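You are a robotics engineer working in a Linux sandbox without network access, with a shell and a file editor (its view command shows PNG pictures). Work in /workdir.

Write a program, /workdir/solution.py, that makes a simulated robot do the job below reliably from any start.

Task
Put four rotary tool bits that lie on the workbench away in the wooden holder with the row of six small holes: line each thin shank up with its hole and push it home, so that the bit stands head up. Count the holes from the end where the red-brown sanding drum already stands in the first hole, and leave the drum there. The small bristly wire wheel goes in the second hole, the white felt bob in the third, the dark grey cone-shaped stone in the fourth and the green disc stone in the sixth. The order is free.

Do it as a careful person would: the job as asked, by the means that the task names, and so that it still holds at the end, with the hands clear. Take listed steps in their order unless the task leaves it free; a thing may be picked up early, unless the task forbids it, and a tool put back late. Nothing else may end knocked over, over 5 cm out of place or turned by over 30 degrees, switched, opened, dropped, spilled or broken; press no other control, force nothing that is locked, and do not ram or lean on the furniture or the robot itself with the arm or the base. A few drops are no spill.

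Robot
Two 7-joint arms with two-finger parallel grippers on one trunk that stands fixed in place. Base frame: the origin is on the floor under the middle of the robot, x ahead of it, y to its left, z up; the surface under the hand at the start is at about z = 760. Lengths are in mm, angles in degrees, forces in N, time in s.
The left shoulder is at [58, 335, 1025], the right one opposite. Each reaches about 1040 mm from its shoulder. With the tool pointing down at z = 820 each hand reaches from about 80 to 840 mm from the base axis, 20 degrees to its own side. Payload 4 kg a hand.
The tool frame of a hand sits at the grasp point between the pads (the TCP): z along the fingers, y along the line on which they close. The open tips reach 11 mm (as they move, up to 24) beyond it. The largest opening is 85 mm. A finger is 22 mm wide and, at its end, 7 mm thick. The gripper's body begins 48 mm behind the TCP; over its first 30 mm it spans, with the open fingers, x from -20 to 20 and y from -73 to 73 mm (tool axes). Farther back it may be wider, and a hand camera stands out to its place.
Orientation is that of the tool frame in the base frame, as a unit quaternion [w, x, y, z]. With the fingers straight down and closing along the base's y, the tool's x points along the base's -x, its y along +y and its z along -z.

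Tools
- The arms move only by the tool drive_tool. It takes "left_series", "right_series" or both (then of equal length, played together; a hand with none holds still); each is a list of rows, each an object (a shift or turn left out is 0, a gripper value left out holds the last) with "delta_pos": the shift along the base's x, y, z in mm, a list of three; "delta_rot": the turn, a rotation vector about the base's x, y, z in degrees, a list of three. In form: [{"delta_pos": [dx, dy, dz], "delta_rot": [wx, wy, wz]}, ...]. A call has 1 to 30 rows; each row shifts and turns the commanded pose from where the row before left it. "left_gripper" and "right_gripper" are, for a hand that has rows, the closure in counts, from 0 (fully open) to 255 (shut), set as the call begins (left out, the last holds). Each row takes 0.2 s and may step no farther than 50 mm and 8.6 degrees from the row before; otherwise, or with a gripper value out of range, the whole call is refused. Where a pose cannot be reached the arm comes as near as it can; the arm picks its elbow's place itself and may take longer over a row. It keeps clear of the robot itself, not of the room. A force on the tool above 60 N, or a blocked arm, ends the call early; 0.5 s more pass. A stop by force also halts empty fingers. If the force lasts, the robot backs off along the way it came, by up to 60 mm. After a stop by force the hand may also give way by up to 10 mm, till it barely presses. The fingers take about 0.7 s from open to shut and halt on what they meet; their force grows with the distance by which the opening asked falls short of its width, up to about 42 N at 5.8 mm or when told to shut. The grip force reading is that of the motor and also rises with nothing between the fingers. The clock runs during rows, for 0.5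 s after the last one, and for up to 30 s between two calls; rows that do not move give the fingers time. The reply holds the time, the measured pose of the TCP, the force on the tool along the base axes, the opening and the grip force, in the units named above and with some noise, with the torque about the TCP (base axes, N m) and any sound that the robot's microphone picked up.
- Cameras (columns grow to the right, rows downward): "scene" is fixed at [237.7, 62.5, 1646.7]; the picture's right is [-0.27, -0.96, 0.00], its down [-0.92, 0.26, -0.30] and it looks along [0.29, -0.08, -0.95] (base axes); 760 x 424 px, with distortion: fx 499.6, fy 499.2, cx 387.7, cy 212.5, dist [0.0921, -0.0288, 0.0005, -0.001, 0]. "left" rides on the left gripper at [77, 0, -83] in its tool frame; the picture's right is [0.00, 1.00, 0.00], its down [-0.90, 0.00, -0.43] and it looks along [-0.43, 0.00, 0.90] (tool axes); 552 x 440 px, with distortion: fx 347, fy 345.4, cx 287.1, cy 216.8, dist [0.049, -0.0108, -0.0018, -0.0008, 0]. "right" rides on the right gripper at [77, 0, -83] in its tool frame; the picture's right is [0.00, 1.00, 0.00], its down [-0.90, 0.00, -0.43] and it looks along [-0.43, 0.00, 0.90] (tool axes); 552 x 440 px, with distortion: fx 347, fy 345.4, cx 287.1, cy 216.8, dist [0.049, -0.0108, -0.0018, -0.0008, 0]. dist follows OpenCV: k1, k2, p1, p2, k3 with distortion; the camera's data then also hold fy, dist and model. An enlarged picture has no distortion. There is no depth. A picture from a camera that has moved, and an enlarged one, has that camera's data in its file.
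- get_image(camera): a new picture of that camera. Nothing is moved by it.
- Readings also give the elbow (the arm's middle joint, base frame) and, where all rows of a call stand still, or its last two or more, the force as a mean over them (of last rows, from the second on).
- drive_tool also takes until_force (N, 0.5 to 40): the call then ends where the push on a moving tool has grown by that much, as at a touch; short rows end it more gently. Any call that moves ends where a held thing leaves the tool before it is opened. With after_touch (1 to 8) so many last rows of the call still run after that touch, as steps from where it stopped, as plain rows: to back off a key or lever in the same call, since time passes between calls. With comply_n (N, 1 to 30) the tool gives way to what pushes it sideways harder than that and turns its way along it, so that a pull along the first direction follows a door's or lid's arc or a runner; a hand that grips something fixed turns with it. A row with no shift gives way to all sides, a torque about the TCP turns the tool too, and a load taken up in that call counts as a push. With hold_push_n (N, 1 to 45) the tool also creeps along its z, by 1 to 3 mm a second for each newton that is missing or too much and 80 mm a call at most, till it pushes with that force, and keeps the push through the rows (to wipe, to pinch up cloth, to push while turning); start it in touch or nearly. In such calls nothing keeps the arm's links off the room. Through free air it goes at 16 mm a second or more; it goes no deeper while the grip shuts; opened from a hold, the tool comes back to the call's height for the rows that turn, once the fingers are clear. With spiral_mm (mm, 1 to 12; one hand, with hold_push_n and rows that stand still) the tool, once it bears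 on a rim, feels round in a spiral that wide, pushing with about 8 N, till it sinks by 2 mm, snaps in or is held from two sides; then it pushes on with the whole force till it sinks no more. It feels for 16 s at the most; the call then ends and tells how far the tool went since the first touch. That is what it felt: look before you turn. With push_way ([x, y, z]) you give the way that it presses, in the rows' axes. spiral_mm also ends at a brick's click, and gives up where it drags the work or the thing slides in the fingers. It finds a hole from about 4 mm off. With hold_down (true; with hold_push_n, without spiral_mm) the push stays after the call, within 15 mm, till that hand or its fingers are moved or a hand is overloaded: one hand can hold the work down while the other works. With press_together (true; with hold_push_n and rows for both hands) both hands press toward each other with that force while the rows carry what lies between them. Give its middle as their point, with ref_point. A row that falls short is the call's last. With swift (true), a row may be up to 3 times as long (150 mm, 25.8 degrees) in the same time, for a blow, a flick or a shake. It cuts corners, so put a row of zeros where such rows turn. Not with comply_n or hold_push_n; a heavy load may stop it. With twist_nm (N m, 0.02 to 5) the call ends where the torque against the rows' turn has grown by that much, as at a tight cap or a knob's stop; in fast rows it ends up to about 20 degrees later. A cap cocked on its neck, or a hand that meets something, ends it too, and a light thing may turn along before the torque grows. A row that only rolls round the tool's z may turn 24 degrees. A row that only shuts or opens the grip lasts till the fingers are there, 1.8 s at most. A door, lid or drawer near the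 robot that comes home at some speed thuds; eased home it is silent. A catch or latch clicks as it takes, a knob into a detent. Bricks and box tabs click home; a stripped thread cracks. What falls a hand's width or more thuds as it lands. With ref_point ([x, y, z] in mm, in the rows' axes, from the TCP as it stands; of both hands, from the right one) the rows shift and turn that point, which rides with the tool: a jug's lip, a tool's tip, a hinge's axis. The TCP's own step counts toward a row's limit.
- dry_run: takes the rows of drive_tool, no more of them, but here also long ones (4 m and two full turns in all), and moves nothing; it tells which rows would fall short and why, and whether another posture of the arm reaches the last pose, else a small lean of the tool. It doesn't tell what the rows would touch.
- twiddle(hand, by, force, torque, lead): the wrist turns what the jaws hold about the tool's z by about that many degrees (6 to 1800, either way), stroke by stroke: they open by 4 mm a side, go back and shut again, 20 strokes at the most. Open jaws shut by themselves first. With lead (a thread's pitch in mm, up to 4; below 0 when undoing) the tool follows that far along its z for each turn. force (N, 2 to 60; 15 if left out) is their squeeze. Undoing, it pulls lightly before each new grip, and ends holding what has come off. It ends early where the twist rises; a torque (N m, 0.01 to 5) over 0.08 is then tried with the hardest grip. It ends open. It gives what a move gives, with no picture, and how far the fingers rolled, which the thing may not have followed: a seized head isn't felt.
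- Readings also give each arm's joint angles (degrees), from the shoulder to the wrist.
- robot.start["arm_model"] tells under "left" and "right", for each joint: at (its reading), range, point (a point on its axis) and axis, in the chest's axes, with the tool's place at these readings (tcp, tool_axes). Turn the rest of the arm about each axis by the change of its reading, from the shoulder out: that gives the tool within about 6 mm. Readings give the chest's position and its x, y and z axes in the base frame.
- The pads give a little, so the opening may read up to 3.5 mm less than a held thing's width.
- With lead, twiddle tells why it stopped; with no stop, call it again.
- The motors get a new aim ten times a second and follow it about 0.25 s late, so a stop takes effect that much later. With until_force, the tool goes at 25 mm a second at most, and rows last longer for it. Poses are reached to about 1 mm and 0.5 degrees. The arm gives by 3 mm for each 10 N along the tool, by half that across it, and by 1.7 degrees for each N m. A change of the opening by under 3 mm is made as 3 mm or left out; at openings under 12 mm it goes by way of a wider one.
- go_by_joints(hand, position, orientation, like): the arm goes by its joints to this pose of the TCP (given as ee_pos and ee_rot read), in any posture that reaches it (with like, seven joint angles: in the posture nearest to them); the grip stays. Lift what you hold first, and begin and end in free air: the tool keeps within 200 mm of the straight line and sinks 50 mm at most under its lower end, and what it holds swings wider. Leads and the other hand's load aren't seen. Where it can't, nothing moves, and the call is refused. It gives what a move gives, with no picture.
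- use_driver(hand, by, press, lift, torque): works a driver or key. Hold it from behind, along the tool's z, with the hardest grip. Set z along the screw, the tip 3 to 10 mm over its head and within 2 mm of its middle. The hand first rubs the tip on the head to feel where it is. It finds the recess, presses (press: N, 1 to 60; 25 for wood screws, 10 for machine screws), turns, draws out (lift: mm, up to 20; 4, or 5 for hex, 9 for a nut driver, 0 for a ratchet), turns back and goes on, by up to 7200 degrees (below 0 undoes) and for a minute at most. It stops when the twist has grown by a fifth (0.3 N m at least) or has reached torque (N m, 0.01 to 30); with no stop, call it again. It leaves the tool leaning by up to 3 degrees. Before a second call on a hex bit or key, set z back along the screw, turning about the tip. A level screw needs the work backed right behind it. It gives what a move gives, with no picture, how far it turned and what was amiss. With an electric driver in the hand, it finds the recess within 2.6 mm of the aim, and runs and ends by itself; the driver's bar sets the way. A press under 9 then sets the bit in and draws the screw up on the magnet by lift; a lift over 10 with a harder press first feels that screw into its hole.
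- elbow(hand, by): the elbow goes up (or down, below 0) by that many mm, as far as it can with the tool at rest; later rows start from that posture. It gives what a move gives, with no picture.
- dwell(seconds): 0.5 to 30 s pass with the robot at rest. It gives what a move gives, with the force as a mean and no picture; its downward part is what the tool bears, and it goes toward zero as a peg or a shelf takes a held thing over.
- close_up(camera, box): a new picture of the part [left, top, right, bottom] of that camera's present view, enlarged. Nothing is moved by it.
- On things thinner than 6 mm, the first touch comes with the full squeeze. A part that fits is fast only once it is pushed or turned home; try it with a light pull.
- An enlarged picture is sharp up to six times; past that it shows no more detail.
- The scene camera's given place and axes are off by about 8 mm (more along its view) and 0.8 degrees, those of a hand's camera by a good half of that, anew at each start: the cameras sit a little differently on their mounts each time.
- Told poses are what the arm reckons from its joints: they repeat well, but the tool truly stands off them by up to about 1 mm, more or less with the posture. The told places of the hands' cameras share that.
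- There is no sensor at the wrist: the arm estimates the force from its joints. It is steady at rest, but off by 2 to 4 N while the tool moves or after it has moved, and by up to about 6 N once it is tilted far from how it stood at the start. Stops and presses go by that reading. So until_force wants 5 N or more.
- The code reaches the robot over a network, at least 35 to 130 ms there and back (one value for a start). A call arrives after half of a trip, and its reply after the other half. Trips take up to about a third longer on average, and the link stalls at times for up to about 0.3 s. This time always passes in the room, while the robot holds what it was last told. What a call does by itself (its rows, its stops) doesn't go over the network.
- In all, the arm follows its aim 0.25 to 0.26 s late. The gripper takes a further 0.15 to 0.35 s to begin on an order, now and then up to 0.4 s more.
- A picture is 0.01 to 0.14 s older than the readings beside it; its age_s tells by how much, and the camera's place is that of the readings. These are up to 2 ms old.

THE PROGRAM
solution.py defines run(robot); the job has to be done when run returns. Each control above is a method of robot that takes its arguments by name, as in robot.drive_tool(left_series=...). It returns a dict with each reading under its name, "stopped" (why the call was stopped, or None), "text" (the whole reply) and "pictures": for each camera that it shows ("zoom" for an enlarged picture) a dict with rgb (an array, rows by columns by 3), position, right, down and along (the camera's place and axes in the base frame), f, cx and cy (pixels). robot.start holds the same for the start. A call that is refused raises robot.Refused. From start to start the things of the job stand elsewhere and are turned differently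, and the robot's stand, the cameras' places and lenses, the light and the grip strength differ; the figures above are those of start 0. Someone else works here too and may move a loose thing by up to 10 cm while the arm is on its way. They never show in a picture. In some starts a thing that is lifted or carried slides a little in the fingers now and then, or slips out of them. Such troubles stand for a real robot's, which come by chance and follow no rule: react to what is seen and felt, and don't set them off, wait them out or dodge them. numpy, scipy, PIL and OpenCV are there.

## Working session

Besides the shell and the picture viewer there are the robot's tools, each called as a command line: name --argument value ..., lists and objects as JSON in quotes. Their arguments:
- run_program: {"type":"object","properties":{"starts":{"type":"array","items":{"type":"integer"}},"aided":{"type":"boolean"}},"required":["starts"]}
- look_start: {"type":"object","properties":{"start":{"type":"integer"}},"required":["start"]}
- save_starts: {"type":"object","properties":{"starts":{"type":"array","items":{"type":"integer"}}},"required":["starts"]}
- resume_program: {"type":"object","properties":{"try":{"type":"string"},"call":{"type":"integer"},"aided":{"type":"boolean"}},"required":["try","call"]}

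Start 0 reads:
time: 0.0
left_ee_pos: [489.3, 237.1, 1036.6]
left_ee_rot: [0.001, 0.0, 1.0, 0.0]
left_contact_force: [0.0, 0.0, 0.0]
left_ft_torque: [0.0, 0.0, 0.0]
left_finger_gap: 85.3
left_finger_force: 0.0
left_joint angles: [-19.8, 25.6, -48.8, 84.5, 19.4, 78.5, 150.0]
left_elbow: [225.2, 397.0, 1405.9]
right_ee_pos: [497.1, -220.4, 1053.8]
right_ee_rot: [0.001, 0.001, 1.0, 0.0]
right_contact_force: [0.0, 0.0, 0.0]
right_ft_torque: [0.0, 0.0, 0.0]
right_finger_gap: 85.3
right_finger_force: 0.1
right_joint angles: [-21.4, 30.3, -59.6, 79.6, 26.0, 84.4, 142.9]
right_elbow: [250.0, -414.1, 1391.1]
chest position: [-0.1, 0.0, 1024.9]
chest axes: [[1.0, -0.0002, 0.0], [0.0002, 1.0, 0.0], [0.0, 0.0, 1.0]]
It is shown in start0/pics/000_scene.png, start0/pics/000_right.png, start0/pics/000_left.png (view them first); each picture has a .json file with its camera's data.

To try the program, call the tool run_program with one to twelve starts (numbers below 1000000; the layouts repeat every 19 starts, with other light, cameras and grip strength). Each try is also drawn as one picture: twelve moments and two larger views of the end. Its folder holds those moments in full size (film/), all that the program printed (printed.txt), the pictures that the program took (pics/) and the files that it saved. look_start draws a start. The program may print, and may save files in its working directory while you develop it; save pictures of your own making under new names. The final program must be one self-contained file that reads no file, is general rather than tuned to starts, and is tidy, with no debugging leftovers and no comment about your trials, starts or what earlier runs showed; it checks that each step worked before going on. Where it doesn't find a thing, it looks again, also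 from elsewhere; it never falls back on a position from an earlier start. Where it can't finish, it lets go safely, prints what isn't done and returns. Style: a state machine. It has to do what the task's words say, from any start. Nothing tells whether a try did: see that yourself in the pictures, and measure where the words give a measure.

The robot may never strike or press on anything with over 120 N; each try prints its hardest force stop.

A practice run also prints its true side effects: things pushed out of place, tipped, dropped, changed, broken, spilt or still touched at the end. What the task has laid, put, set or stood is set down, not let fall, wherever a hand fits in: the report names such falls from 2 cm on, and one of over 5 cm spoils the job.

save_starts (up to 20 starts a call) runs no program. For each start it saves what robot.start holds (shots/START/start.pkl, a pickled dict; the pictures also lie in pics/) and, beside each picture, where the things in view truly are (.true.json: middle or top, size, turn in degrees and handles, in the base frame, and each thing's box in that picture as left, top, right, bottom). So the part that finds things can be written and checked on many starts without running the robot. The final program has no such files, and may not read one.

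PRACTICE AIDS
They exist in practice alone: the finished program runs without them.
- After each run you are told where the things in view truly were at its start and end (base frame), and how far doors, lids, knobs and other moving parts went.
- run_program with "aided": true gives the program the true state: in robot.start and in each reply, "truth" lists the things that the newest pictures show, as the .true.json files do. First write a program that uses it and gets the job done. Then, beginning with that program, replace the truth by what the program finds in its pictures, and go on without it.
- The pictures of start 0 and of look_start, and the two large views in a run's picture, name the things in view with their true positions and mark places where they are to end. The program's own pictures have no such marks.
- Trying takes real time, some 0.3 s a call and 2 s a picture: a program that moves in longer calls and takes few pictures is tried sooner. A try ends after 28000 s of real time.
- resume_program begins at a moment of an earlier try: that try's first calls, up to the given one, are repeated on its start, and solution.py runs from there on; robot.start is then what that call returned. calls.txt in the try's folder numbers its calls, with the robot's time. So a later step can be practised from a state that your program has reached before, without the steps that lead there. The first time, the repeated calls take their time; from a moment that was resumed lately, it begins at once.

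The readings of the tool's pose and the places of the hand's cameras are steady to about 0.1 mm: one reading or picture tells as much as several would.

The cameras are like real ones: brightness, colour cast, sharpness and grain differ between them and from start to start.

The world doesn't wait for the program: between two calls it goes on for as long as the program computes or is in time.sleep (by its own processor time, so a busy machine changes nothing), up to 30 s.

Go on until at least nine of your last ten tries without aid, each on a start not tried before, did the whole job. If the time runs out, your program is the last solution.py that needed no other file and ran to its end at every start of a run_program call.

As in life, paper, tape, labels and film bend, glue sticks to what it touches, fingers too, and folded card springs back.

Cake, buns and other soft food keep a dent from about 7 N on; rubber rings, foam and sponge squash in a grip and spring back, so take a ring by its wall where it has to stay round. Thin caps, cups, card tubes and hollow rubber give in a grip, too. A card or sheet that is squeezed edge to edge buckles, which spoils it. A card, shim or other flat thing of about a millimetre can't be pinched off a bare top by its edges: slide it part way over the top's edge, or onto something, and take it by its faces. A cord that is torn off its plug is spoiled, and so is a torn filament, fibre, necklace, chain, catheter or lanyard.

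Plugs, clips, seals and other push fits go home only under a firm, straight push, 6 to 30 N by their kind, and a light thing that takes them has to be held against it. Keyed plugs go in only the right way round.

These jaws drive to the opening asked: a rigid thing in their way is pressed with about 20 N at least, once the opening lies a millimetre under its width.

```bash
cd /workdir; ls -laR . | head -50; for f in start0/pics/*.json; do echo $f; cat $f; echo; done; nproc; free -g; python3 -c "import cv2, scipy, numpy; print(cv2.__version__, scipy.__version__, numpy.__version__)"; pip list 2>/dev/null
```

```text
.:
total 16
drwxr-xr-x  4 agent agent 4096 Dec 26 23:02 .
drwxr-xr-x 22 root  root  4096 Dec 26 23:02 ..
drwxr-xr-x  2 agent agent 4096 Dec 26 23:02 pics
drwxr-xr-x  3 agent agent 4096 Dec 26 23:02 start0

./pics:
total 8
drwxr-xr-x 2 agent agent 4096 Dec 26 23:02 .
drwxr-xr-x 4 agent agent 4096 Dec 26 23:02 ..

./start0:
total 12
drwxr-xr-x 3 agent agent 4096 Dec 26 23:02 .
drwxr-xr-x 4 agent agent 4096 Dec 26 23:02 ..
drwxr-xr-x 2 agent agent 4096 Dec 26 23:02 pics

./start0/pics:
total 964
drwxr-xr-x 2 agent agent   4096 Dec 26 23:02 .
drwxr-xr-x 3 agent agent   4096 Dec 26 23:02 ..
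-rw-r--r-- 1 agent agent    271 Jan  1  1970 000_left.json
-rw-r--r-- 1 agent agent 260335 Jan  1  1970 000_left.png
-rw-r--r-- 1 agent agent    273 Jan  1  1970 000_right.json
-rw-r--r-- 1 agent agent 336942 Jan  1  1970 000_right.png
-rw-r--r-- 1 agent agent    273 Jan  1  1970 000_scene.json
-rw-r--r-- 1 agent agent 361755 Jan  1  1970 000_scene.png
start0/pics/000_left.json
{"position": [412.4, 237.2, 1119.8], "right": [-0.0007, 1.0, 0.0013], "down": [0.902, -0.0001, 0.4318], "along": [0.4318, 0.0015, -0.902], "f": 347.0, "cx": 287.1, "cy": 216.8, "fy": 345.4, "dist": [0.049, -0.0108, -0.0018, -0.0008, 0], "model": "radial", "age_s": 0.025}
start0/pics/000_right.json
{"position": [420.7, -220.9, 1136.9], "right": [0.0009, 1.0, 0.0025], "down": [0.9017, -0.0018, 0.4323], "along": [0.4323, 0.0019, -0.9017], "f": 347.0, "cx": 287.1, "cy": 216.8, "fy": 345.4, "dist": [0.049, -0.0108, -0.0018, -0.0008, 0], "model": "radial", "age_s": 0.047}
start0/pics/000_scene.json
{"position": [237.7, 62.5, 1646.7], "right": [-0.2733, -0.9619, 0.0], "down": [-0.9167, 0.2605, -0.3029], "along": [0.2914, -0.0828, -0.953], "f": 499.6, "cx": 387.7, "cy": 212.5, "fy": 499.2, "dist": [0.0921, -0.0288, 0.0005, -0.001, 0], "model": "radial", "age_s": 0.049}
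2
               total        used        free      shared  buff/cache   available
Mem:               3           0           3           0           0           3
Swap:              0           0           0
4.12.0 1.16.1 2.3.5
```

View /workdir/start0/pics/000_scene.png

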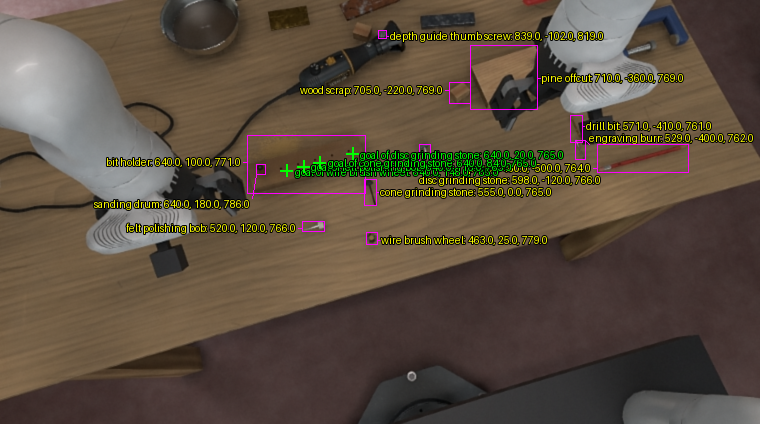

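View /workdir/start0/pics/000_right.png

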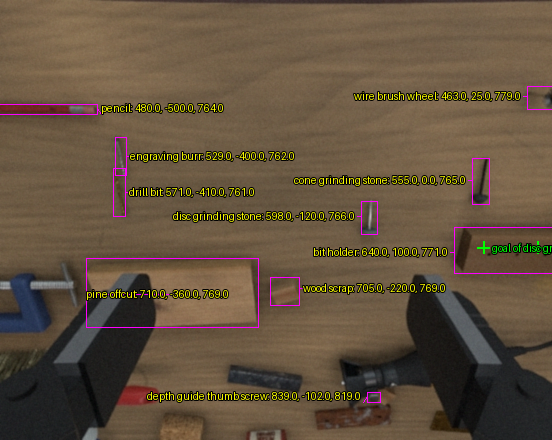

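View /workdir/start0/pics/000_left.png

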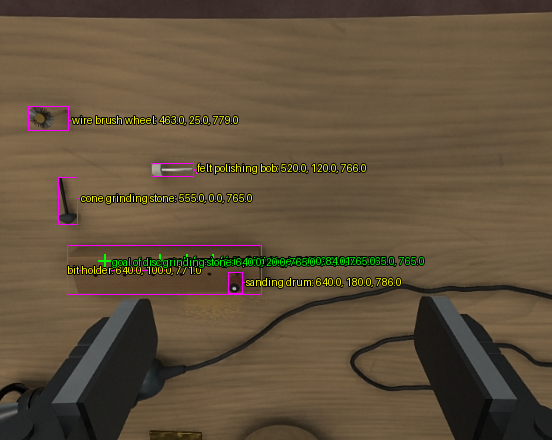

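save_starts --starts '[0,1,2,3,4,5,6,7,8,9,10,11,12,13,14,15,16,17,18]'

```text
shots/0: start.pkl, pics/000_scene.true.json, pics/000_right.true.json, pics/000_left.true.json
shots/1: start.pkl, pics/000_scene.true.json, pics/000_right.true.json, pics/000_left.true.json
shots/2: start.pkl, pics/000_scene.true.json, pics/000_right.true.json, pics/000_left.true.json
shots/3: start.pkl, pics/000_scene.true.json, pics/000_right.true.json, pics/000_left.true.json
shots/4: start.pkl, pics/000_scene.true.json, pics/000_right.true.json, pics/000_left.true.json
shots/5: start.pkl, pics/000_scene.true.json, pics/000_right.true.json, pics/000_left.true.json
shots/6: start.pkl, pics/000_scene.true.json, pics/000_right.true.json, pics/000_left.true.json
shots/7: start.pkl, pics/000_scene.true.json, pics/000_right.true.json, pics/000_left.true.json
shots/8: start.pkl, pics/000_scene.true.json, pics/000_right.true.json, pics/000_left.true.json
shots/9: start.pkl, pics/000_scene.true.json, pics/000_right.true.json, pics/000_left.true.json
shots/10: start.pkl, pics/000_scene.true.json, pics/000_right.true.json, pics/000_left.true.json
shots/11: start.pkl, pics/000_scene.true.json, pics/000_right.true.json, pics/000_left.true.json
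shots/12: start.pkl, pics/000_scene.true.json, pics/000_right.true.json, pics/000_left.true.json
shots/13: start.pkl, pics/000_scene.true.json, pics/000_right.true.json, pics/000_left.true.json
shots/14: start.pkl, pics/000_scene.true.json, pics/000_right.true.json, pics/000_left.true.json
shots/15: start.pkl, pics/000_scene.true.json, pics/000_right.true.json, pics/000_left.true.json
shots/16: start.pkl, pics/000_scene.true.json, pics/000_right.true.json, pics/000_left.true.json
shots/17: start.pkl, pics/000_scene.true.json, pics/000_right.true.json, pics/000_left.true.json
shots/18: start.pkl, pics/000_scene.true.json, pics/000_right.true.json, pics/000_left.true.json
```

```bash
cd /workdir; ls shots/0 shots/0/pics; cat shots/0/pics/000_scene.true.json; echo; python3 -c "
import pickle
s=pickle.load(open('shots/0/start.pkl','rb'))
for k,v in s.items():
    if k=='pictures':
        for c,p in v.items():
            print(c,{a:(b if a!='rgb' else b.shape) for a,b in p.items()})
    else: print(k,repr(v))
"
```

```text
shots/0:
pics
start.pkl

shots/0/pics:
000_left.json
000_left.png
000_left.true.json
000_right.json
000_right.png
000_right.true.json
000_scene.json
000_scene.png
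000_scene.true.json
{"time_s": 0.0, "things": [{"name": "wire brush wheel", "centre": [463.0, 25.0, 779.0], "size": [19.0, 19.0, 39.0], "yaw": -126.0, "tilt": 0, "foot_top_z": [760.0, 799.0], "box": [366, 232, 377, 244]}, {"name": "bit holder second hole", "top": [640.0, 148.0, 765.0], "size": [5.0, 5.0], "yaw": -90.0}, {"name": "felt polishing bob", "centre": [520.0, 120.0, 766.0], "size": [13.0, 13.0, 40.0], "yaw": 0.0, "tilt": 90, "foot_top_z": [760.0, 773.0], "box": [302, 221, 324, 231]}, {"name": "bit holder third hole", "top": [640.0, 116.0, 765.0], "size": [5.0, 5.0], "yaw": -90.0}, {"name": "cone grinding stone", "centre": [555.0, 0.0, 765.0], "size": [16.0, 16.0, 51.0], "yaw": -90.0, "tilt": 81, "foot_top_z": [753.0, 777.0], "box": [364, 179, 376, 205]}, {"name": "bit holder fourth hole", "top": [640.0, 84.0, 765.0], "size": [5.0, 5.0], "yaw": -90.0}, {"name": "disc grinding stone", "centre": [598.0, -120.0, 766.0], "size": [20.0, 19.0, 38.0], "yaw": -90.0, "tilt": 76, "foot_top_z": [752.0, 779.0], "box": [419, 144, 430, 165]}, {"name": "bit holder sixth hole", "top": [640.0, 20.0, 765.0], "size": [5.0, 5.0], "yaw": -90.0}, {"name": "sanding drum", "centre": [640.0, 180.0, 786.0], "size": [14.0, 13.0, 43.0], "yaw": -90.0, "tilt": 0, "foot_top_z": [765.0, 808.0], "box": [256, 164, 265, 174]}, {"name": "bit holder", "centre": [640.0, 100.0, 771.0], "size": [210.0, 50.0, 22.0], "yaw": -90.0, "tilt": 0, "foot_top_z": [760.0, 782.0], "box": [247, 135, 365, 193]}, {"name": "engraving burr", "centre": [529.0, -400.0, 762.0], "size": [4.0, 4.0, 42.0], "yaw": -90.0, "tilt": 89, "foot_top_z": [760.0, 764.0], "box": [575, 140, 585, 159]}, {"name": "wood scrap", "centre": [705.0, -220.0, 769.0], "size": [32.0, 22.0, 19.0], "yaw": -70.0, "tilt": 0, "foot_top_z": [760.0, 779.0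], "box": [449, 82, 470, 103]}, {"name": "drill bit", "centre": [571.0, -410.0, 761.0], "size": [3.0, 3.0, 58.0], "yaw": -90.0, "tilt": 90, "foot_top_z": [760.0, 763.0], "box": [570, 115, 582, 142]}, {"name": "pine offcut", "centre": [710.0, -360.0, 769.0], "size": [200.0, 89.0, 19.0], "yaw": -87.0, "tilt": 0, "foot_top_z": [760.0, 779.0], "box": [470, 45, 537, 109]}, {"name": "pencil", "centre": [480.0, -500.0, 764.0], "size": [172.0, 8.0, 8.0], "yaw": -90.0, "tilt": 0, "foot_top_z": [760.0, 768.0], "box": [597, 144, 688, 172]}, {"name": "depth guide thumb screw", "centre": [839.0, -102.0, 819.0], "handles": [[839.0, -102.0, 819.0]], "moves": "turns", "axis": [-0.01, 0.03, 1.0], "pivot": [839.0, -103.0, 818.0], "now": 0.0, "shut_open": [0.0, 180.0], "box": [378, 30, 386, 38]}]}
stopped None
text 'time: 0.0\nleft_ee_pos: [489.3, 237.1, 1036.6]\nleft_ee_rot: [0.001, 0.0, 1.0, 0.0]\nleft_contact_force: [0.0, 0.0, 0.0]\nleft_ft_torque: [0.0, 0.0, 0.0]\nleft_finger_gap: 85.3\nleft_finger_force: 0.0\nleft_joint angles: [-19.8, 25.6, -48.8, 84.5, 19.4, 78.5, 150.0]\nleft_elbow: [225.2, 397.0, 1405.9]\nright_ee_pos: [497.1, -220.4, 1053.8]\nright_ee_rot: [0.001, 0.001, 1.0, 0.0]\nright_contact_force: [0.0, 0.0, 0.0]\nright_ft_torque: [0.0, 0.0, 0.0]\nright_finger_gap: 85.3\nright_finger_force: 0.1\nright_joint angles: [-21.4, 30.3, -59.6, 79.6, 26.0, 84.4, 142.9]\nright_elbow: [250.0, -414.1, 1391.1]\nchest position: [-0.1, 0.0, 1024.9]\nchest axes: [[1.0, -0.0002, 0.0], [0.0002, 1.0, 0.0], [0.0, 0.0, 1.0]]'
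time 0.0
left_ee_pos [489.3, 237.1, 1036.6]
left_ee_rot [0.001, 0.0, 1.0, 0.0]
left_contact_force [0.0, 0.0, 0.0]
left_ft_torque [0.0, 0.0, 0.0]
left_finger_gap 85.3
left_finger_force 0.0
left_joint angles [-19.8, 25.6, -48.8, 84.5, 19.4, 78.5, 150.0]
left_elbow [225.2, 397.0, 1405.9]
right_ee_pos [497.1, -220.4, 1053.8]
right_ee_rot [0.001, 0.001, 1.0, 0.0]
right_contact_force [0.0, 0.0, 0.0]
right_ft_torque [0.0, 0.0, 0.0]
right_finger_gap 85.3
right_finger_force 0.1
right_joint angles [-21.4, 30.3, -59.6, 79.6, 26.0, 84.4, 142.9]
right_elbow [250.0, -414.1, 1391.1]
chest position [-0.1, 0.0, 1024.9]
chest axes [[1.0, -0.0002, 0.0], [0.0002, 1.0, 0.0], [0.0, 0.0, 1.0]]
scene {'position': array([ 237.7,   62.5, 1646.7]), 'right': array([-0.2733, -0.9619,  0.    ]), 'down': array([-0.9167,  0.2605, -0.3029]), 'along': array([ 0.2914, -0.0828, -0.953 ]), 'f': 499.6, 'cx': 387.7, 'cy': 212.5, 'fy': 499.2, 'dist': array([ 0.0921, -0.0288,  0.0005, -0.001 ,  0.    ]), 'model': 'radial', 'age_s': 0.049, 'rgb': (424, 760, 3)}
right {'position': array([ 420.7, -220.9, 1136.9]), 'right': array([9.0e-04, 1.0e+00, 2.5e-03]), 'down': array([ 0.9017, -0.0018,  0.4323]), 'along': array([ 0.4323,  0.0019, -0.9017]), 'f': 347.0, 'cx': 287.1, 'cy': 216.8, 'fy': 345.4, 'dist': array([ 0.049 , -0.0108, -0.0018, -0.0008,  0.    ]), 'model': 'radial', 'age_s': 0.047, 'rgb': (440, 552, 3)}
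left {'position': array([ 412.4,  237.2, 1119.8]), 'right': array([-7.0e-04,  1.0e+00,  1.3e-03]), 'down': array([ 9.020e-01, -1.000e-04,  4.318e-01]), 'along': array([ 0.4318,  0.0015, -0.902 ]), 'f': 347.0, 'cx': 287.1, 'cy': 216.8, 'fy': 345.4, 'dist': array([ 0.049 , -0.0108, -0.0018, -0.0008,  0.    ]), 'model': 'radial', 'age_s': 0.025, 'rgb': (440, 552, 3)}
arm_model {'left': {'at': [-19.79, 25.65, -48.76, 84.52, 19.39, 78.51, 149.98], 'range': [[-175.0, 175.0], [-126.0, 126.0], [-175.0, 175.0], [2.0, 145.0], [-175.0, 175.0], [-117.0, 117.0], [-175.0, 175.0]], 'point': [[60.0, 330.0, -128.4], [58.2, 335.1, 0.0], [141.7, 371.9, 189.7], [224.7, 397.3, 381.4], [399.0, 289.8, 342.2], [488.9, 237.7, 321.2], [489.0, 237.4, 153.8]], 'axis': [[0.0, 0.0, -1.0], [-0.3387, 0.9409, 0.0], [0.4072, 0.1466, 0.9015], [0.4146, 0.8498, -0.3255], [0.8489, -0.49, -0.1979], [0.4999, 0.8661, 0.0], [0.0012, -0.0007, -1.0]], 'slides': [False, False, False, False, False, False, False], 'tcp': [489.1, 237.3, 11.7], 'tool_axes': [[-1.0, -0.0005, -0.0012], [-0.0005, 1.0, -0.0007], [0.0012, -0.0007, -1.0]]}, 'right': {'at': [-21.42, 30.33, -59.56, 79.58, 25.98, 84.44, 142.95], 'range': [[-175.0, 175.0], [-126.0, 126.0], [-175.0, 175.0], [2.0, 145.0], [-175.0, 175.0], [-117.0, 117.0], [-175.0, 175.0]], 'point': [[60.0, -330.0, -128.4], [58.0, -335.0, 0.0], [154.6, -379.7, 181.6], [250.3, -413.8, 365.9], [412.8, -284.2, 348.8], [496.9, -220.6, 338.7], [497.0, -220.4, 171.2]], 'axis': [[0.0, 0.0, 1.0], [0.3652, 0.9309, 0.0], [-0.4701, 0.1844, -0.8631], [-0.5077, 0.7434, 0.4354], [-0.7951, -0.599, 0.0955], [-0.6018, 0.7987, -0.0007], [-0.0015, -0.0003, 1.0]], 'slides': [False, False, False, False, False, False, False], 'tcp': [497.2, -220.4, 29.2], 'tool_axes': [[-1.0, 0.001, -0.0015], [0.001, 1.0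, 0.0003], [0.0015, 0.0003, -1.0]]}}
```

```bash
cd /workdir; cat > /tmp/t.py <<'E'
import json,pickle,numpy as np
from PIL import Image
for s in range(19):
    T={}
    for c in ['scene','left','right']:
        for t in json.load(open(f'shots/{s}/pics/000_{c}.true.json'))['things']:
            T.setdefault(t['name'],t)
    st=pickle.load(open(f'shots/{s}/start.pkl','rb'))
    print('---',s,st['left_ee_pos'],st['right_ee_pos'],st['scene']['position'] if 'scene' in st else st['pictures']['scene']['position'], st['chest position'])
    for n,t in T.items():
        if 'hole' in n: continue
        if n in('wire brush wheel','felt polishing bob','cone grinding stone','disc grinding stone','sanding drum','bit holder','engraving burr','drill bit'):
            print('  ',n,t.get('centre',t.get('top')),t.get('size'),t.get('yaw'),t.get('tilt'),t.get('foot_top_z'))
    print('   ',[n for n in T if 'hole' not in n])
E
python3 /tmp/t.py
```

```text
--- 0 [489.3, 237.1, 1036.6] [497.1, -220.4, 1053.8] [ 237.7   62.5 1646.7] [-0.1, 0.0, 1024.9]
   wire brush wheel [463.0, 25.0, 779.0] [19.0, 19.0, 39.0] -126.0 0 [760.0, 799.0]
   felt polishing bob [520.0, 120.0, 766.0] [13.0, 13.0, 40.0] 0.0 90 [760.0, 773.0]
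   cone grinding stone [555.0, 0.0, 765.0] [16.0, 16.0, 51.0] -90.0 81 [753.0, 777.0]
   disc grinding stone [598.0, -120.0, 766.0] [20.0, 19.0, 38.0] -90.0 76 [752.0, 779.0]
   sanding drum [640.0, 180.0, 786.0] [14.0, 13.0, 43.0] -90.0 0 [765.0, 808.0]
   bit holder [640.0, 100.0, 771.0] [210.0, 50.0, 22.0] -90.0 0 [760.0, 782.0]
   engraving burr [529.0, -400.0, 762.0] [4.0, 4.0, 42.0] -90.0 89 [760.0, 764.0]
   drill bit [571.0, -410.0, 761.0] [3.0, 3.0, 58.0] -90.0 90 [760.0, 763.0]
    ['wire brush wheel', 'felt polishing bob', 'cone grinding stone', 'disc grinding stone', 'sanding drum', 'bit holder', 'engraving burr', 'wood scrap', 'drill bit', 'pine offcut', 'pencil', 'depth guide thumb screw']
--- 1 [503.3, 205.1, 1010.3] [489.2, -237.6, 1002.3] [ 141.9  -34.5 1610.3] [0.1, 0.0, 1024.8]
   wire brush wheel [513.0, 194.0, 779.0] [19.0, 19.0, 39.0] -141.0 0 [760.0, 799.0]
   felt polishing bob [470.0, 20.0, 766.0] [13.0, 13.0, 40.0] 0.0 90 [760.0, 773.0]
   cone grinding stone [505.0, -100.0, 765.0] [16.0, 16.0, 51.0] -90.0 81 [753.0, 777.0]
   disc grinding stone [548.0, -220.0, 766.0] [20.0, 19.0, 38.0] -90.0 76 [752.0, 779.0]
   sanding drum [590.0, 80.0, 786.0] [14.0, 13.0, 43.0] -90.0 0 [765.0, 808.0]
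   bit holder [590.0, 0.0, 771.0] [210.0, 50.0, 22.0] -90.0 0 [760.0, 782.0]
   engraving burr [479.0, -500.0, 762.0] [4.0, 4.0, 42.0] -90.0 89 [760.0, 764.0]
    ['wire brush wheel', 'felt polishing bob', 'cone grinding stone', 'disc grinding stone', 'sanding drum', 'wood scrap', 'bit holder', 'depth guide thumb screw', 'engraving burr', 'shaft lock button', 'rotary tool cord', 'rotary tool power switch']
--- 2 [429.3, 164.8, 1083.4] [503.9, -202.7, 979.1] [ 558.6  -74.7 1620.3] [0.1, 0.2, 1024.6]
   wire brush wheel [586.0, 14.0, 779.0] [19.0, 19.0, 39.0] -109.0 0 [760.0, 799.0]
   felt polishing bob [520.0, 70.0, 766.0] [13.0, 13.0, 40.0] 0.0 90 [760.0, 773.0]
   cone grinding stone [555.0, -50.0, 765.0] [16.0, 16.0, 51.0] -90.0 81 [753.0, 777.0]
   disc grinding stone [598.0, -170.0, 766.0] [20.0, 19.0, 38.0] -90.0 76 [752.0, 779.0]
   engraving burr [529.0, -450.0, 762.0] [4.0, 4.0, 42.0] -90.0 89 [760.0, 764.0]
   drill bit [571.0, -460.0, 761.0] [3.0, 3.0, 58.0] -90.0 90 [760.0, 763.0]
   bit holder [640.0, 50.0, 771.0] [210.0, 50.0, 22.0] -90.0 0 [760.0, 782.0]
   sanding drum [640.0, 130.0, 786.0] [14.0, 13.0, 43.0] -90.0 0 [765.0, 808.0]
    ['wire brush wheel', 'felt polishing bob', 'cone grinding stone', 'disc grinding stone', 'wood scrap', 'engraving burr', 'drill bit', 'bit holder', 'sanding drum', 'pine offcut', 'depth guide thumb screw', 'shaft lock button']
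--- 3 [480.4, 254.6, 1038.9] [438.0, -140.2, 1081.3] [ 210.2  174.  1705.3] [0.1, -0.0, 1025.0]
   wire brush wheel [353.0, 324.0, 779.0] [19.0, 19.0, 39.0] -56.0 0 [760.0, 799.0]
   felt polishing bob [470.0, 120.0, 766.0] [13.0, 13.0, 40.0] 0.0 90 [760.0, 773.0]
   cone grinding stone [505.0, 0.0, 765.0] [16.0, 16.0, 51.0] -90.0 81 [753.0, 777.0]
   disc grinding stone [548.0, -120.0, 766.0] [20.0, 19.0, 38.0] -90.0 76 [752.0, 779.0]
   sanding drum [590.0, 180.0, 786.0] [14.0, 13.0, 43.0] -90.0 0 [765.0, 808.0]
   bit holder [590.0, 100.0, 771.0] [210.0, 50.0, 22.0] -90.0 0 [760.0, 782.0]
   engraving burr [479.0, -400.0, 762.0] [4.0, 4.0, 42.0] -90.0 89 [760.0, 764.0]
   drill bit [521.0, -410.0, 761.0] [3.0, 3.0, 58.0] -90.0 90 [760.0, 763.0]
    ['wire brush wheel', 'felt polishing bob', 'cone grinding stone', 'disc grinding stone', 'sanding drum', 'bit holder', 'wood scrap', 'rotary tool speed dial', 'engraving burr', 'rotary tool cord', 'drill bit', 'rotary tool power switch']
--- 4 [525.4, 137.3, 982.5] [462.9, -285.2, 1055.5] [ 230.5   28.1 1660.8] [0.1, 0.2, 1024.7]
   wire brush wheel [377.0, -22.0, 779.0] [19.0, 19.0, 39.0] -75.0 0 [760.0, 799.0]
   felt polishing bob [470.0, 20.0, 766.0] [13.0, 13.0, 40.0] 0.0 90 [760.0, 773.0]
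   cone grinding stone [505.0, -100.0, 765.0] [16.0, 16.0, 51.0] -90.0 81 [753.0, 777.0]
   disc grinding stone [548.0, -220.0, 766.0] [20.0, 19.0, 38.0] -90.0 76 [752.0, 779.0]
   sanding drum [590.0, 80.0, 786.0] [14.0, 13.0, 43.0] -90.0 0 [765.0, 808.0]
   bit holder [590.0, 0.0, 771.0] [210.0, 50.0, 22.0] -90.0 0 [760.0, 782.0]
   engraving burr [479.0, -500.0, 762.0] [4.0, 4.0, 42.0] -90.0 89 [760.0, 764.0]
   drill bit [521.0, -510.0, 761.0] [3.0, 3.0, 58.0] -90.0 90 [760.0, 763.0]
    ['wire brush wheel', 'felt polishing bob', 'cone grinding stone', 'disc grinding stone', 'sanding drum', 'bit holder', 'rotary tool speed dial', 'wood scrap', 'rotary tool cord', 'engraving burr', 'rotary tool power switch', 'drill bit']
--- 5 [560.6, 339.8, 1015.1] [524.7, -141.9, 1010.2] [ 257.   -20.4 1650.4] [-0.0, -0.1, 1024.7]
   wire brush wheel [552.0, 378.0, 779.0] [19.0, 19.0, 39.0] 63.0 0 [760.0, 799.0]
   felt polishing bob [470.0, 120.0, 766.0] [13.0, 13.0, 40.0] 0.0 90 [760.0, 773.0]
   cone grinding stone [505.0, 0.0, 765.0] [16.0, 16.0, 51.0] -90.0 81 [753.0, 777.0]
   disc grinding stone [548.0, -120.0, 766.0] [20.0, 19.0, 38.0] -90.0 76 [752.0, 779.0]
   sanding drum [590.0, 180.0, 786.0] [14.0, 13.0, 43.0] -90.0 0 [765.0, 808.0]
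   bit holder [590.0, 100.0, 771.0] [210.0, 50.0, 22.0] -90.0 0 [760.0, 782.0]
    ['wire brush wheel', 'felt polishing bob', 'cone grinding stone', 'disc grinding stone', 'sanding drum', 'wood scrap', 'rotary tool cord', 'depth guide thumb screw', 'shaft lock button', 'rotary tool power switch', 'bit holder', 'depth guide bell']
--- 6 [511.0, 298.2, 1026.9] [517.8, -164.2, 986.2] [ 237.9   83.6 1659. ] [-0.1, -0.1, 1024.7]
   wire brush wheel [526.0, 294.0, 779.0] [19.0, 19.0, 39.0] 3.0 0 [760.0, 799.0]
   felt polishing bob [470.0, 70.0, 766.0] [13.0, 13.0, 40.0] 0.0 90 [760.0, 773.0]
   cone grinding stone [505.0, -50.0, 765.0] [16.0, 16.0, 51.0] -90.0 81 [753.0, 777.0]
   disc grinding stone [548.0, -170.0, 766.0] [20.0, 19.0, 38.0] -90.0 76 [752.0, 779.0]
   sanding drum [590.0, 130.0, 786.0] [14.0, 13.0, 43.0] -90.0 0 [765.0, 808.0]
   bit holder [590.0, 50.0, 771.0] [210.0, 50.0, 22.0] -90.0 0 [760.0, 782.0]
    ['wire brush wheel', 'felt polishing bob', 'cone grinding stone', 'disc grinding stone', 'wood scrap', 'sanding drum', 'bit holder', 'depth guide thumb screw', 'rotary tool power switch', 'shaft lock button', 'rotary tool speed dial', 'depth guide']
--- 7 [492.8, 228.9, 1036.9] [522.9, -147.9, 983.2] [ 252.8  191.7 1687.9] [-0.2, -0.1, 1024.8]
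   wire brush wheel [444.0, 306.0, 779.0] [19.0, 19.0, 39.0] 36.0 0 [760.0, 799.0]
   felt polishing bob [470.0, 70.0, 766.0] [13.0, 13.0, 40.0] 0.0 90 [760.0, 773.0]
   cone grinding stone [505.0, -50.0, 765.0] [16.0, 16.0, 51.0] -90.0 81 [753.0, 777.0]
   disc grinding stone [548.0, -170.0, 766.0] [20.0, 19.0, 38.0] -90.0 76 [752.0, 779.0]
   sanding drum [590.0, 130.0, 786.0] [14.0, 13.0, 43.0] -90.0 0 [765.0, 808.0]
   bit holder [590.0, 50.0, 771.0] [210.0, 50.0, 22.0] -90.0 0 [760.0, 782.0]
    ['wire brush wheel', 'felt polishing bob', 'cone grinding stone', 'disc grinding stone', 'sanding drum', 'wood scrap', 'bit holder', 'rotary tool power switch', 'depth guide thumb screw', 'shaft lock button', 'rotary tool speed dial', 'rotary tool']
--- 8 [467.4, 279.1, 1073.5] [449.5, -97.2, 1078.4] [ 528.5  -41.2 1672.4] [-0.1, -0.0, 1024.8]
   wire brush wheel [581.0, 393.0, 779.0] [19.0, 19.0, 39.0] 170.0 0 [760.0, 799.0]
   felt polishing bob [470.0, 120.0, 766.0] [13.0, 13.0, 40.0] 0.0 90 [760.0, 773.0]
   cone grinding stone [505.0, 0.0, 765.0] [16.0, 16.0, 51.0] -90.0 81 [753.0, 777.0]
   disc grinding stone [548.0, -120.0, 766.0] [20.0, 19.0, 38.0] -90.0 76 [752.0, 779.0]
   sanding drum [590.0, 180.0, 786.0] [14.0, 13.0, 43.0] -90.0 0 [765.0, 808.0]
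   bit holder [590.0, 100.0, 771.0] [210.0, 50.0, 22.0] -90.0 0 [760.0, 782.0]
    ['wire brush wheel', 'felt polishing bob', 'cone grinding stone', 'disc grinding stone', 'sanding drum', 'bit holder', 'wood scrap', 'rotary tool power switch', 'rotary tool speed dial', 'depth guide thumb screw', 'shaft lock button', 'rotary tool cord']
--- 9 [504.9, 200.8, 1020.6] [496.3, -222.1, 1063.3] [ 205.9  -14.5 1671.9] [0.1, -0.2, 1024.6]
   wire brush wheel [334.0, 5.0, 779.0] [19.0, 19.0, 39.0] 52.0 0 [760.0, 799.0]
   felt polishing bob [420.0, 70.0, 766.0] [13.0, 13.0, 40.0] 0.0 90 [760.0, 773.0]
   cone grinding stone [455.0, -50.0, 765.0] [16.0, 16.0, 51.0] -90.0 81 [753.0, 777.0]
   disc grinding stone [498.0, -170.0, 766.0] [20.0, 19.0, 38.0] -90.0 76 [752.0, 779.0]
   sanding drum [540.0, 130.0, 786.0] [14.0, 13.0, 43.0] -90.0 0 [765.0, 808.0]
   bit holder [540.0, 50.0, 771.0] [210.0, 50.0, 22.0] -90.0 0 [760.0, 782.0]
    ['wire brush wheel', 'felt polishing bob', 'cone grinding stone', 'disc grinding stone', 'sanding drum', 'bit holder', 'wood scrap', 'depth guide thumb screw', 'rotary tool speed dial', 'shaft lock button', 'rotary tool cord', 'pine offcut']
--- 10 [484.7, 244.4, 1049.6] [444.4, -118.2, 1062.0] [  20.    63.  1657.9] [0.1, -0.2, 1024.7]
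   wire brush wheel [307.0, 189.0, 779.0] [19.0, 19.0, 39.0] -156.0 0 [760.0, 799.0]
   felt polishing bob [420.0, 70.0, 766.0] [13.0, 13.0, 40.0] 0.0 90 [760.0, 773.0]
   cone grinding stone [455.0, -50.0, 765.0] [16.0, 16.0, 51.0] -90.0 81 [753.0, 777.0]
   disc grinding stone [498.0, -170.0, 766.0] [20.0, 19.0, 38.0] -90.0 76 [752.0, 779.0]
   sanding drum [540.0, 130.0, 786.0] [14.0, 13.0, 43.0] -90.0 0 [765.0, 808.0]
   bit holder [540.0, 50.0, 771.0] [210.0, 50.0, 22.0] -90.0 0 [760.0, 782.0]
    ['wire brush wheel', 'felt polishing bob', 'cone grinding stone', 'disc grinding stone', 'sanding drum', 'bit holder', 'wood scrap', 'rotary tool power switch', 'rotary tool speed dial', 'rotary tool cord', 'depth guide thumb screw', 'shaft lock button']
--- 11 [476.7, 261.0, 1006.1] [515.5, -172.1, 1010.9] [1.7860e+02 1.4000e+00 1.6253e+03] [-0.0, 0.2, 1024.9]
   wire brush wheel [446.0, 24.0, 779.0] [19.0, 19.0, 39.0] -40.0 0 [760.0, 799.0]
   felt polishing bob [470.0, 120.0, 766.0] [13.0, 13.0, 40.0] 0.0 90 [760.0, 773.0]
   cone grinding stone [505.0, 0.0, 765.0] [16.0, 16.0, 51.0] -90.0 81 [753.0, 777.0]
   disc grinding stone [548.0, -120.0, 766.0] [20.0, 19.0, 38.0] -90.0 76 [752.0, 779.0]
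   sanding drum [590.0, 180.0, 786.0] [14.0, 13.0, 43.0] -90.0 0 [765.0, 808.0]
   bit holder [590.0, 100.0, 771.0] [210.0, 50.0, 22.0] -90.0 0 [760.0, 782.0]
   engraving burr [479.0, -400.0, 762.0] [4.0, 4.0, 42.0] -90.0 89 [760.0, 764.0]
   drill bit [521.0, -410.0, 761.0] [3.0, 3.0, 58.0] -90.0 90 [760.0, 763.0]
    ['wire brush wheel', 'felt polishing bob', 'cone grinding stone', 'disc grinding stone', 'sanding drum', 'wood scrap', 'bit holder', 'pine offcut', 'engraving burr', 'depth guide thumb screw', 'drill bit', 'shaft lock button']
--- 12 [490.8, 233.4, 1019.1] [513.7, -178.0, 1019.3] [ 554.9   -3.2 1693.3] [0.2, 0.2, 1024.8]
   wire brush wheel [500.0, 235.0, 779.0] [19.0, 19.0, 39.0] 113.0 0 [760.0, 799.0]
   felt polishing bob [520.0, 20.0, 766.0] [13.0, 13.0, 40.0] 0.0 90 [760.0, 773.0]
   cone grinding stone [555.0, -100.0, 765.0] [16.0, 16.0, 51.0] -90.0 81 [753.0, 777.0]
   disc grinding stone [598.0, -220.0, 766.0] [20.0, 19.0, 38.0] -90.0 76 [752.0, 779.0]
   sanding drum [640.0, 80.0, 786.0] [14.0, 13.0, 43.0] -90.0 0 [765.0, 808.0]
   bit holder [640.0, 0.0, 771.0] [210.0, 50.0, 22.0] -90.0 0 [760.0, 782.0]
    ['wire brush wheel', 'felt polishing bob', 'cone grinding stone', 'disc grinding stone', 'sanding drum', 'bit holder', 'wood scrap', 'rotary tool power switch', 'rotary tool speed dial', 'depth guide thumb screw', 'shaft lock button', 'rotary tool']
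--- 13 [417.9, 191.1, 1084.3] [515.0, -174.5, 1003.1] [ 228.2 -240.6 1608.4] [0.1, -0.1, 1024.8]
   wire brush wheel [436.0, 123.0, 779.0] [19.0, 19.0, 39.0] -33.0 0 [760.0, 799.0]
   felt polishing bob [470.0, 70.0, 766.0] [13.0, 13.0, 40.0] 0.0 90 [760.0, 773.0]
   cone grinding stone [505.0, -50.0, 765.0] [16.0, 16.0, 51.0] -90.0 81 [753.0, 777.0]
   disc grinding stone [548.0, -170.0, 766.0] [20.0, 19.0, 38.0] -90.0 76 [752.0, 779.0]
   bit holder [590.0, 50.0, 771.0] [210.0, 50.0, 22.0] -90.0 0 [760.0, 782.0]
   sanding drum [590.0, 130.0, 786.0] [14.0, 13.0, 43.0] -90.0 0 [765.0, 808.0]
    ['wire brush wheel', 'felt polishing bob', 'cone grinding stone', 'disc grinding stone', 'wood scrap', 'depth guide thumb screw', 'bit holder', 'shaft lock button', 'rotary tool power switch', 'sanding drum', 'rotary tool speed dial', 'depth guide']
--- 14 [498.0, 218.2, 1007.1] [512.5, -183.7, 1006.3] [ 210.8  109.6 1692.5] [-0.0, -0.1, 1024.7]
   wire brush wheel [411.0, 267.0, 779.0] [19.0, 19.0, 39.0] 84.0 0 [760.0, 799.0]
   felt polishing bob [520.0, 70.0, 766.0] [13.0, 13.0, 40.0] 0.0 90 [760.0, 773.0]
   cone grinding stone [555.0, -50.0, 765.0] [16.0, 16.0, 51.0] -90.0 81 [753.0, 777.0]
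   disc grinding stone [598.0, -170.0, 766.0] [20.0, 19.0, 38.0] -90.0 76 [752.0, 779.0]
   sanding drum [640.0, 130.0, 786.0] [14.0, 13.0, 43.0] -90.0 0 [765.0, 808.0]
   bit holder [640.0, 50.0, 771.0] [210.0, 50.0, 22.0] -90.0 0 [760.0, 782.0]
   engraving burr [529.0, -450.0, 762.0] [4.0, 4.0, 42.0] -90.0 89 [760.0, 764.0]
   drill bit [571.0, -460.0, 761.0] [3.0, 3.0, 58.0] -90.0 90 [760.0, 763.0]
    ['wire brush wheel', 'felt polishing bob', 'cone grinding stone', 'disc grinding stone', 'sanding drum', 'wood scrap', 'bit holder', 'engraving burr', 'drill bit', 'depth guide thumb screw', 'rotary tool power switch', 'shaft lock button']
--- 15 [428.7, 165.9, 1065.0] [433.6, -152.0, 1059.9] [ 700.1  -33.8 1628.6] [-0.0, 0.2, 1024.9]
   wire brush wheel [615.0, 184.0, 779.0] [19.0, 19.0, 39.0] -125.0 0 [760.0, 799.0]
   felt polishing bob [520.0, 20.0, 766.0] [13.0, 13.0, 40.0] 0.0 90 [760.0, 773.0]
   cone grinding stone [555.0, -100.0, 765.0] [16.0, 16.0, 51.0] -90.0 81 [753.0, 777.0]
   disc grinding stone [598.0, -220.0, 766.0] [20.0, 19.0, 38.0] -90.0 76 [752.0, 779.0]
   sanding drum [640.0, 80.0, 786.0] [14.0, 13.0, 43.0] -90.0 0 [765.0, 808.0]
   bit holder [640.0, 0.0, 771.0] [210.0, 50.0, 22.0] -90.0 0 [760.0, 782.0]
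    ['wire brush wheel', 'felt polishing bob', 'cone grinding stone', 'disc grinding stone', 'sanding drum', 'bit holder', 'wood scrap']
--- 16 [491.8, 231.3, 1027.1] [513.9, -177.6, 1018.5] [ 293.7  -99.1 1627.4] [-0.1, -0.1, 1024.6]
   wire brush wheel [526.0, 188.0, 779.0] [19.0, 19.0, 39.0] -65.0 0 [760.0, 799.0]
   felt polishing bob [420.0, 70.0, 766.0] [13.0, 13.0, 40.0] 0.0 90 [760.0, 773.0]
   cone grinding stone [455.0, -50.0, 765.0] [16.0, 16.0, 51.0] -90.0 81 [753.0, 777.0]
   disc grinding stone [498.0, -170.0, 766.0] [20.0, 19.0, 38.0] -90.0 76 [752.0, 779.0]
   sanding drum [540.0, 130.0, 786.0] [14.0, 13.0, 43.0] -90.0 0 [765.0, 808.0]
   bit holder [540.0, 50.0, 771.0] [210.0, 50.0, 22.0] -90.0 0 [760.0, 782.0]
    ['wire brush wheel', 'felt polishing bob', 'cone grinding stone', 'disc grinding stone', 'sanding drum', 'wood scrap', 'depth guide thumb screw', 'shaft lock button', 'rotary tool power switch', 'bit holder', 'depth guide', 'depth guide bell']
--- 17 [469.5, 272.2, 1013.6] [520.2, -157.0, 1001.2] [ 244.   -77.8 1637.3] [-0.0, -0.0, 1024.6]
   wire brush wheel [423.0, 196.0, 779.0] [19.0, 19.0, 39.0] 158.0 0 [760.0, 799.0]
   felt polishing bob [420.0, 120.0, 766.0] [13.0, 13.0, 40.0] 0.0 90 [760.0, 773.0]
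   cone grinding stone [455.0, 0.0, 765.0] [16.0, 16.0, 51.0] -90.0 81 [753.0, 777.0]
   disc grinding stone [498.0, -120.0, 766.0] [20.0, 19.0, 38.0] -90.0 76 [752.0, 779.0]
   sanding drum [540.0, 180.0, 786.0] [14.0, 13.0, 43.0] -90.0 0 [765.0, 808.0]
   bit holder [540.0, 100.0, 771.0] [210.0, 50.0, 22.0] -90.0 0 [760.0, 782.0]
    ['wire brush wheel', 'felt polishing bob', 'cone grinding stone', 'disc grinding stone', 'sanding drum', 'wood scrap', 'depth guide thumb screw', 'shaft lock button', 'bit holder', 'depth guide bell', 'depth guide', 'rotary tool power switch']
--- 18 [546.9, 307.0, 993.4] [454.7, -67.1, 1077.6] [ 134.7  191.  1682.1] [-0.1, 0.0, 1024.9]
   wire brush wheel [452.0, 423.0, 779.0] [19.0, 19.0, 39.0] -52.0 0 [760.0, 799.0]
   felt polishing bob [420.0, 120.0, 766.0] [13.0, 13.0, 40.0] 0.0 90 [760.0, 773.0]
   cone grinding stone [455.0, 0.0, 765.0] [16.0, 16.0, 51.0] -90.0 81 [753.0, 777.0]
   disc grinding stone [498.0, -120.0, 766.0] [20.0, 19.0, 38.0] -90.0 76 [752.0, 779.0]
   sanding drum [540.0, 180.0, 786.0] [14.0, 13.0, 43.0] -90.0 0 [765.0, 808.0]
   bit holder [540.0, 100.0, 771.0] [210.0, 50.0, 22.0] -90.0 0 [760.0, 782.0]
    ['wire brush wheel', 'felt polishing bob', 'cone grinding stone', 'disc grinding stone', 'sanding drum', 'rotary tool cord', 'bit holder', 'rotary tool speed dial', 'rotary tool power switch', 'wood scrap', 'depth guide thumb screw', 'shaft lock button']
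```

```bash
cd /workdir; mkdir -p my; cat > /tmp/m.py <<'E'
import json,pickle,numpy as np
from PIL import Image
for g in range(4):
    im=Image.new('RGB',(760*2,424*3))
    for i,s in enumerate(range(g*6,min(19,g*6+6))):
        st=pickle.load(open(f'shots/{s}/start.pkl','rb'))
        P=st.get('pictures',st)
        im.paste(Image.fromarray(P['scene']['rgb']),((i%2)*760,(i//2)*424))
    im.save(f'my/scenes{g}.png')
E
python3 /tmp/m.py
```

```text
(no output)
```

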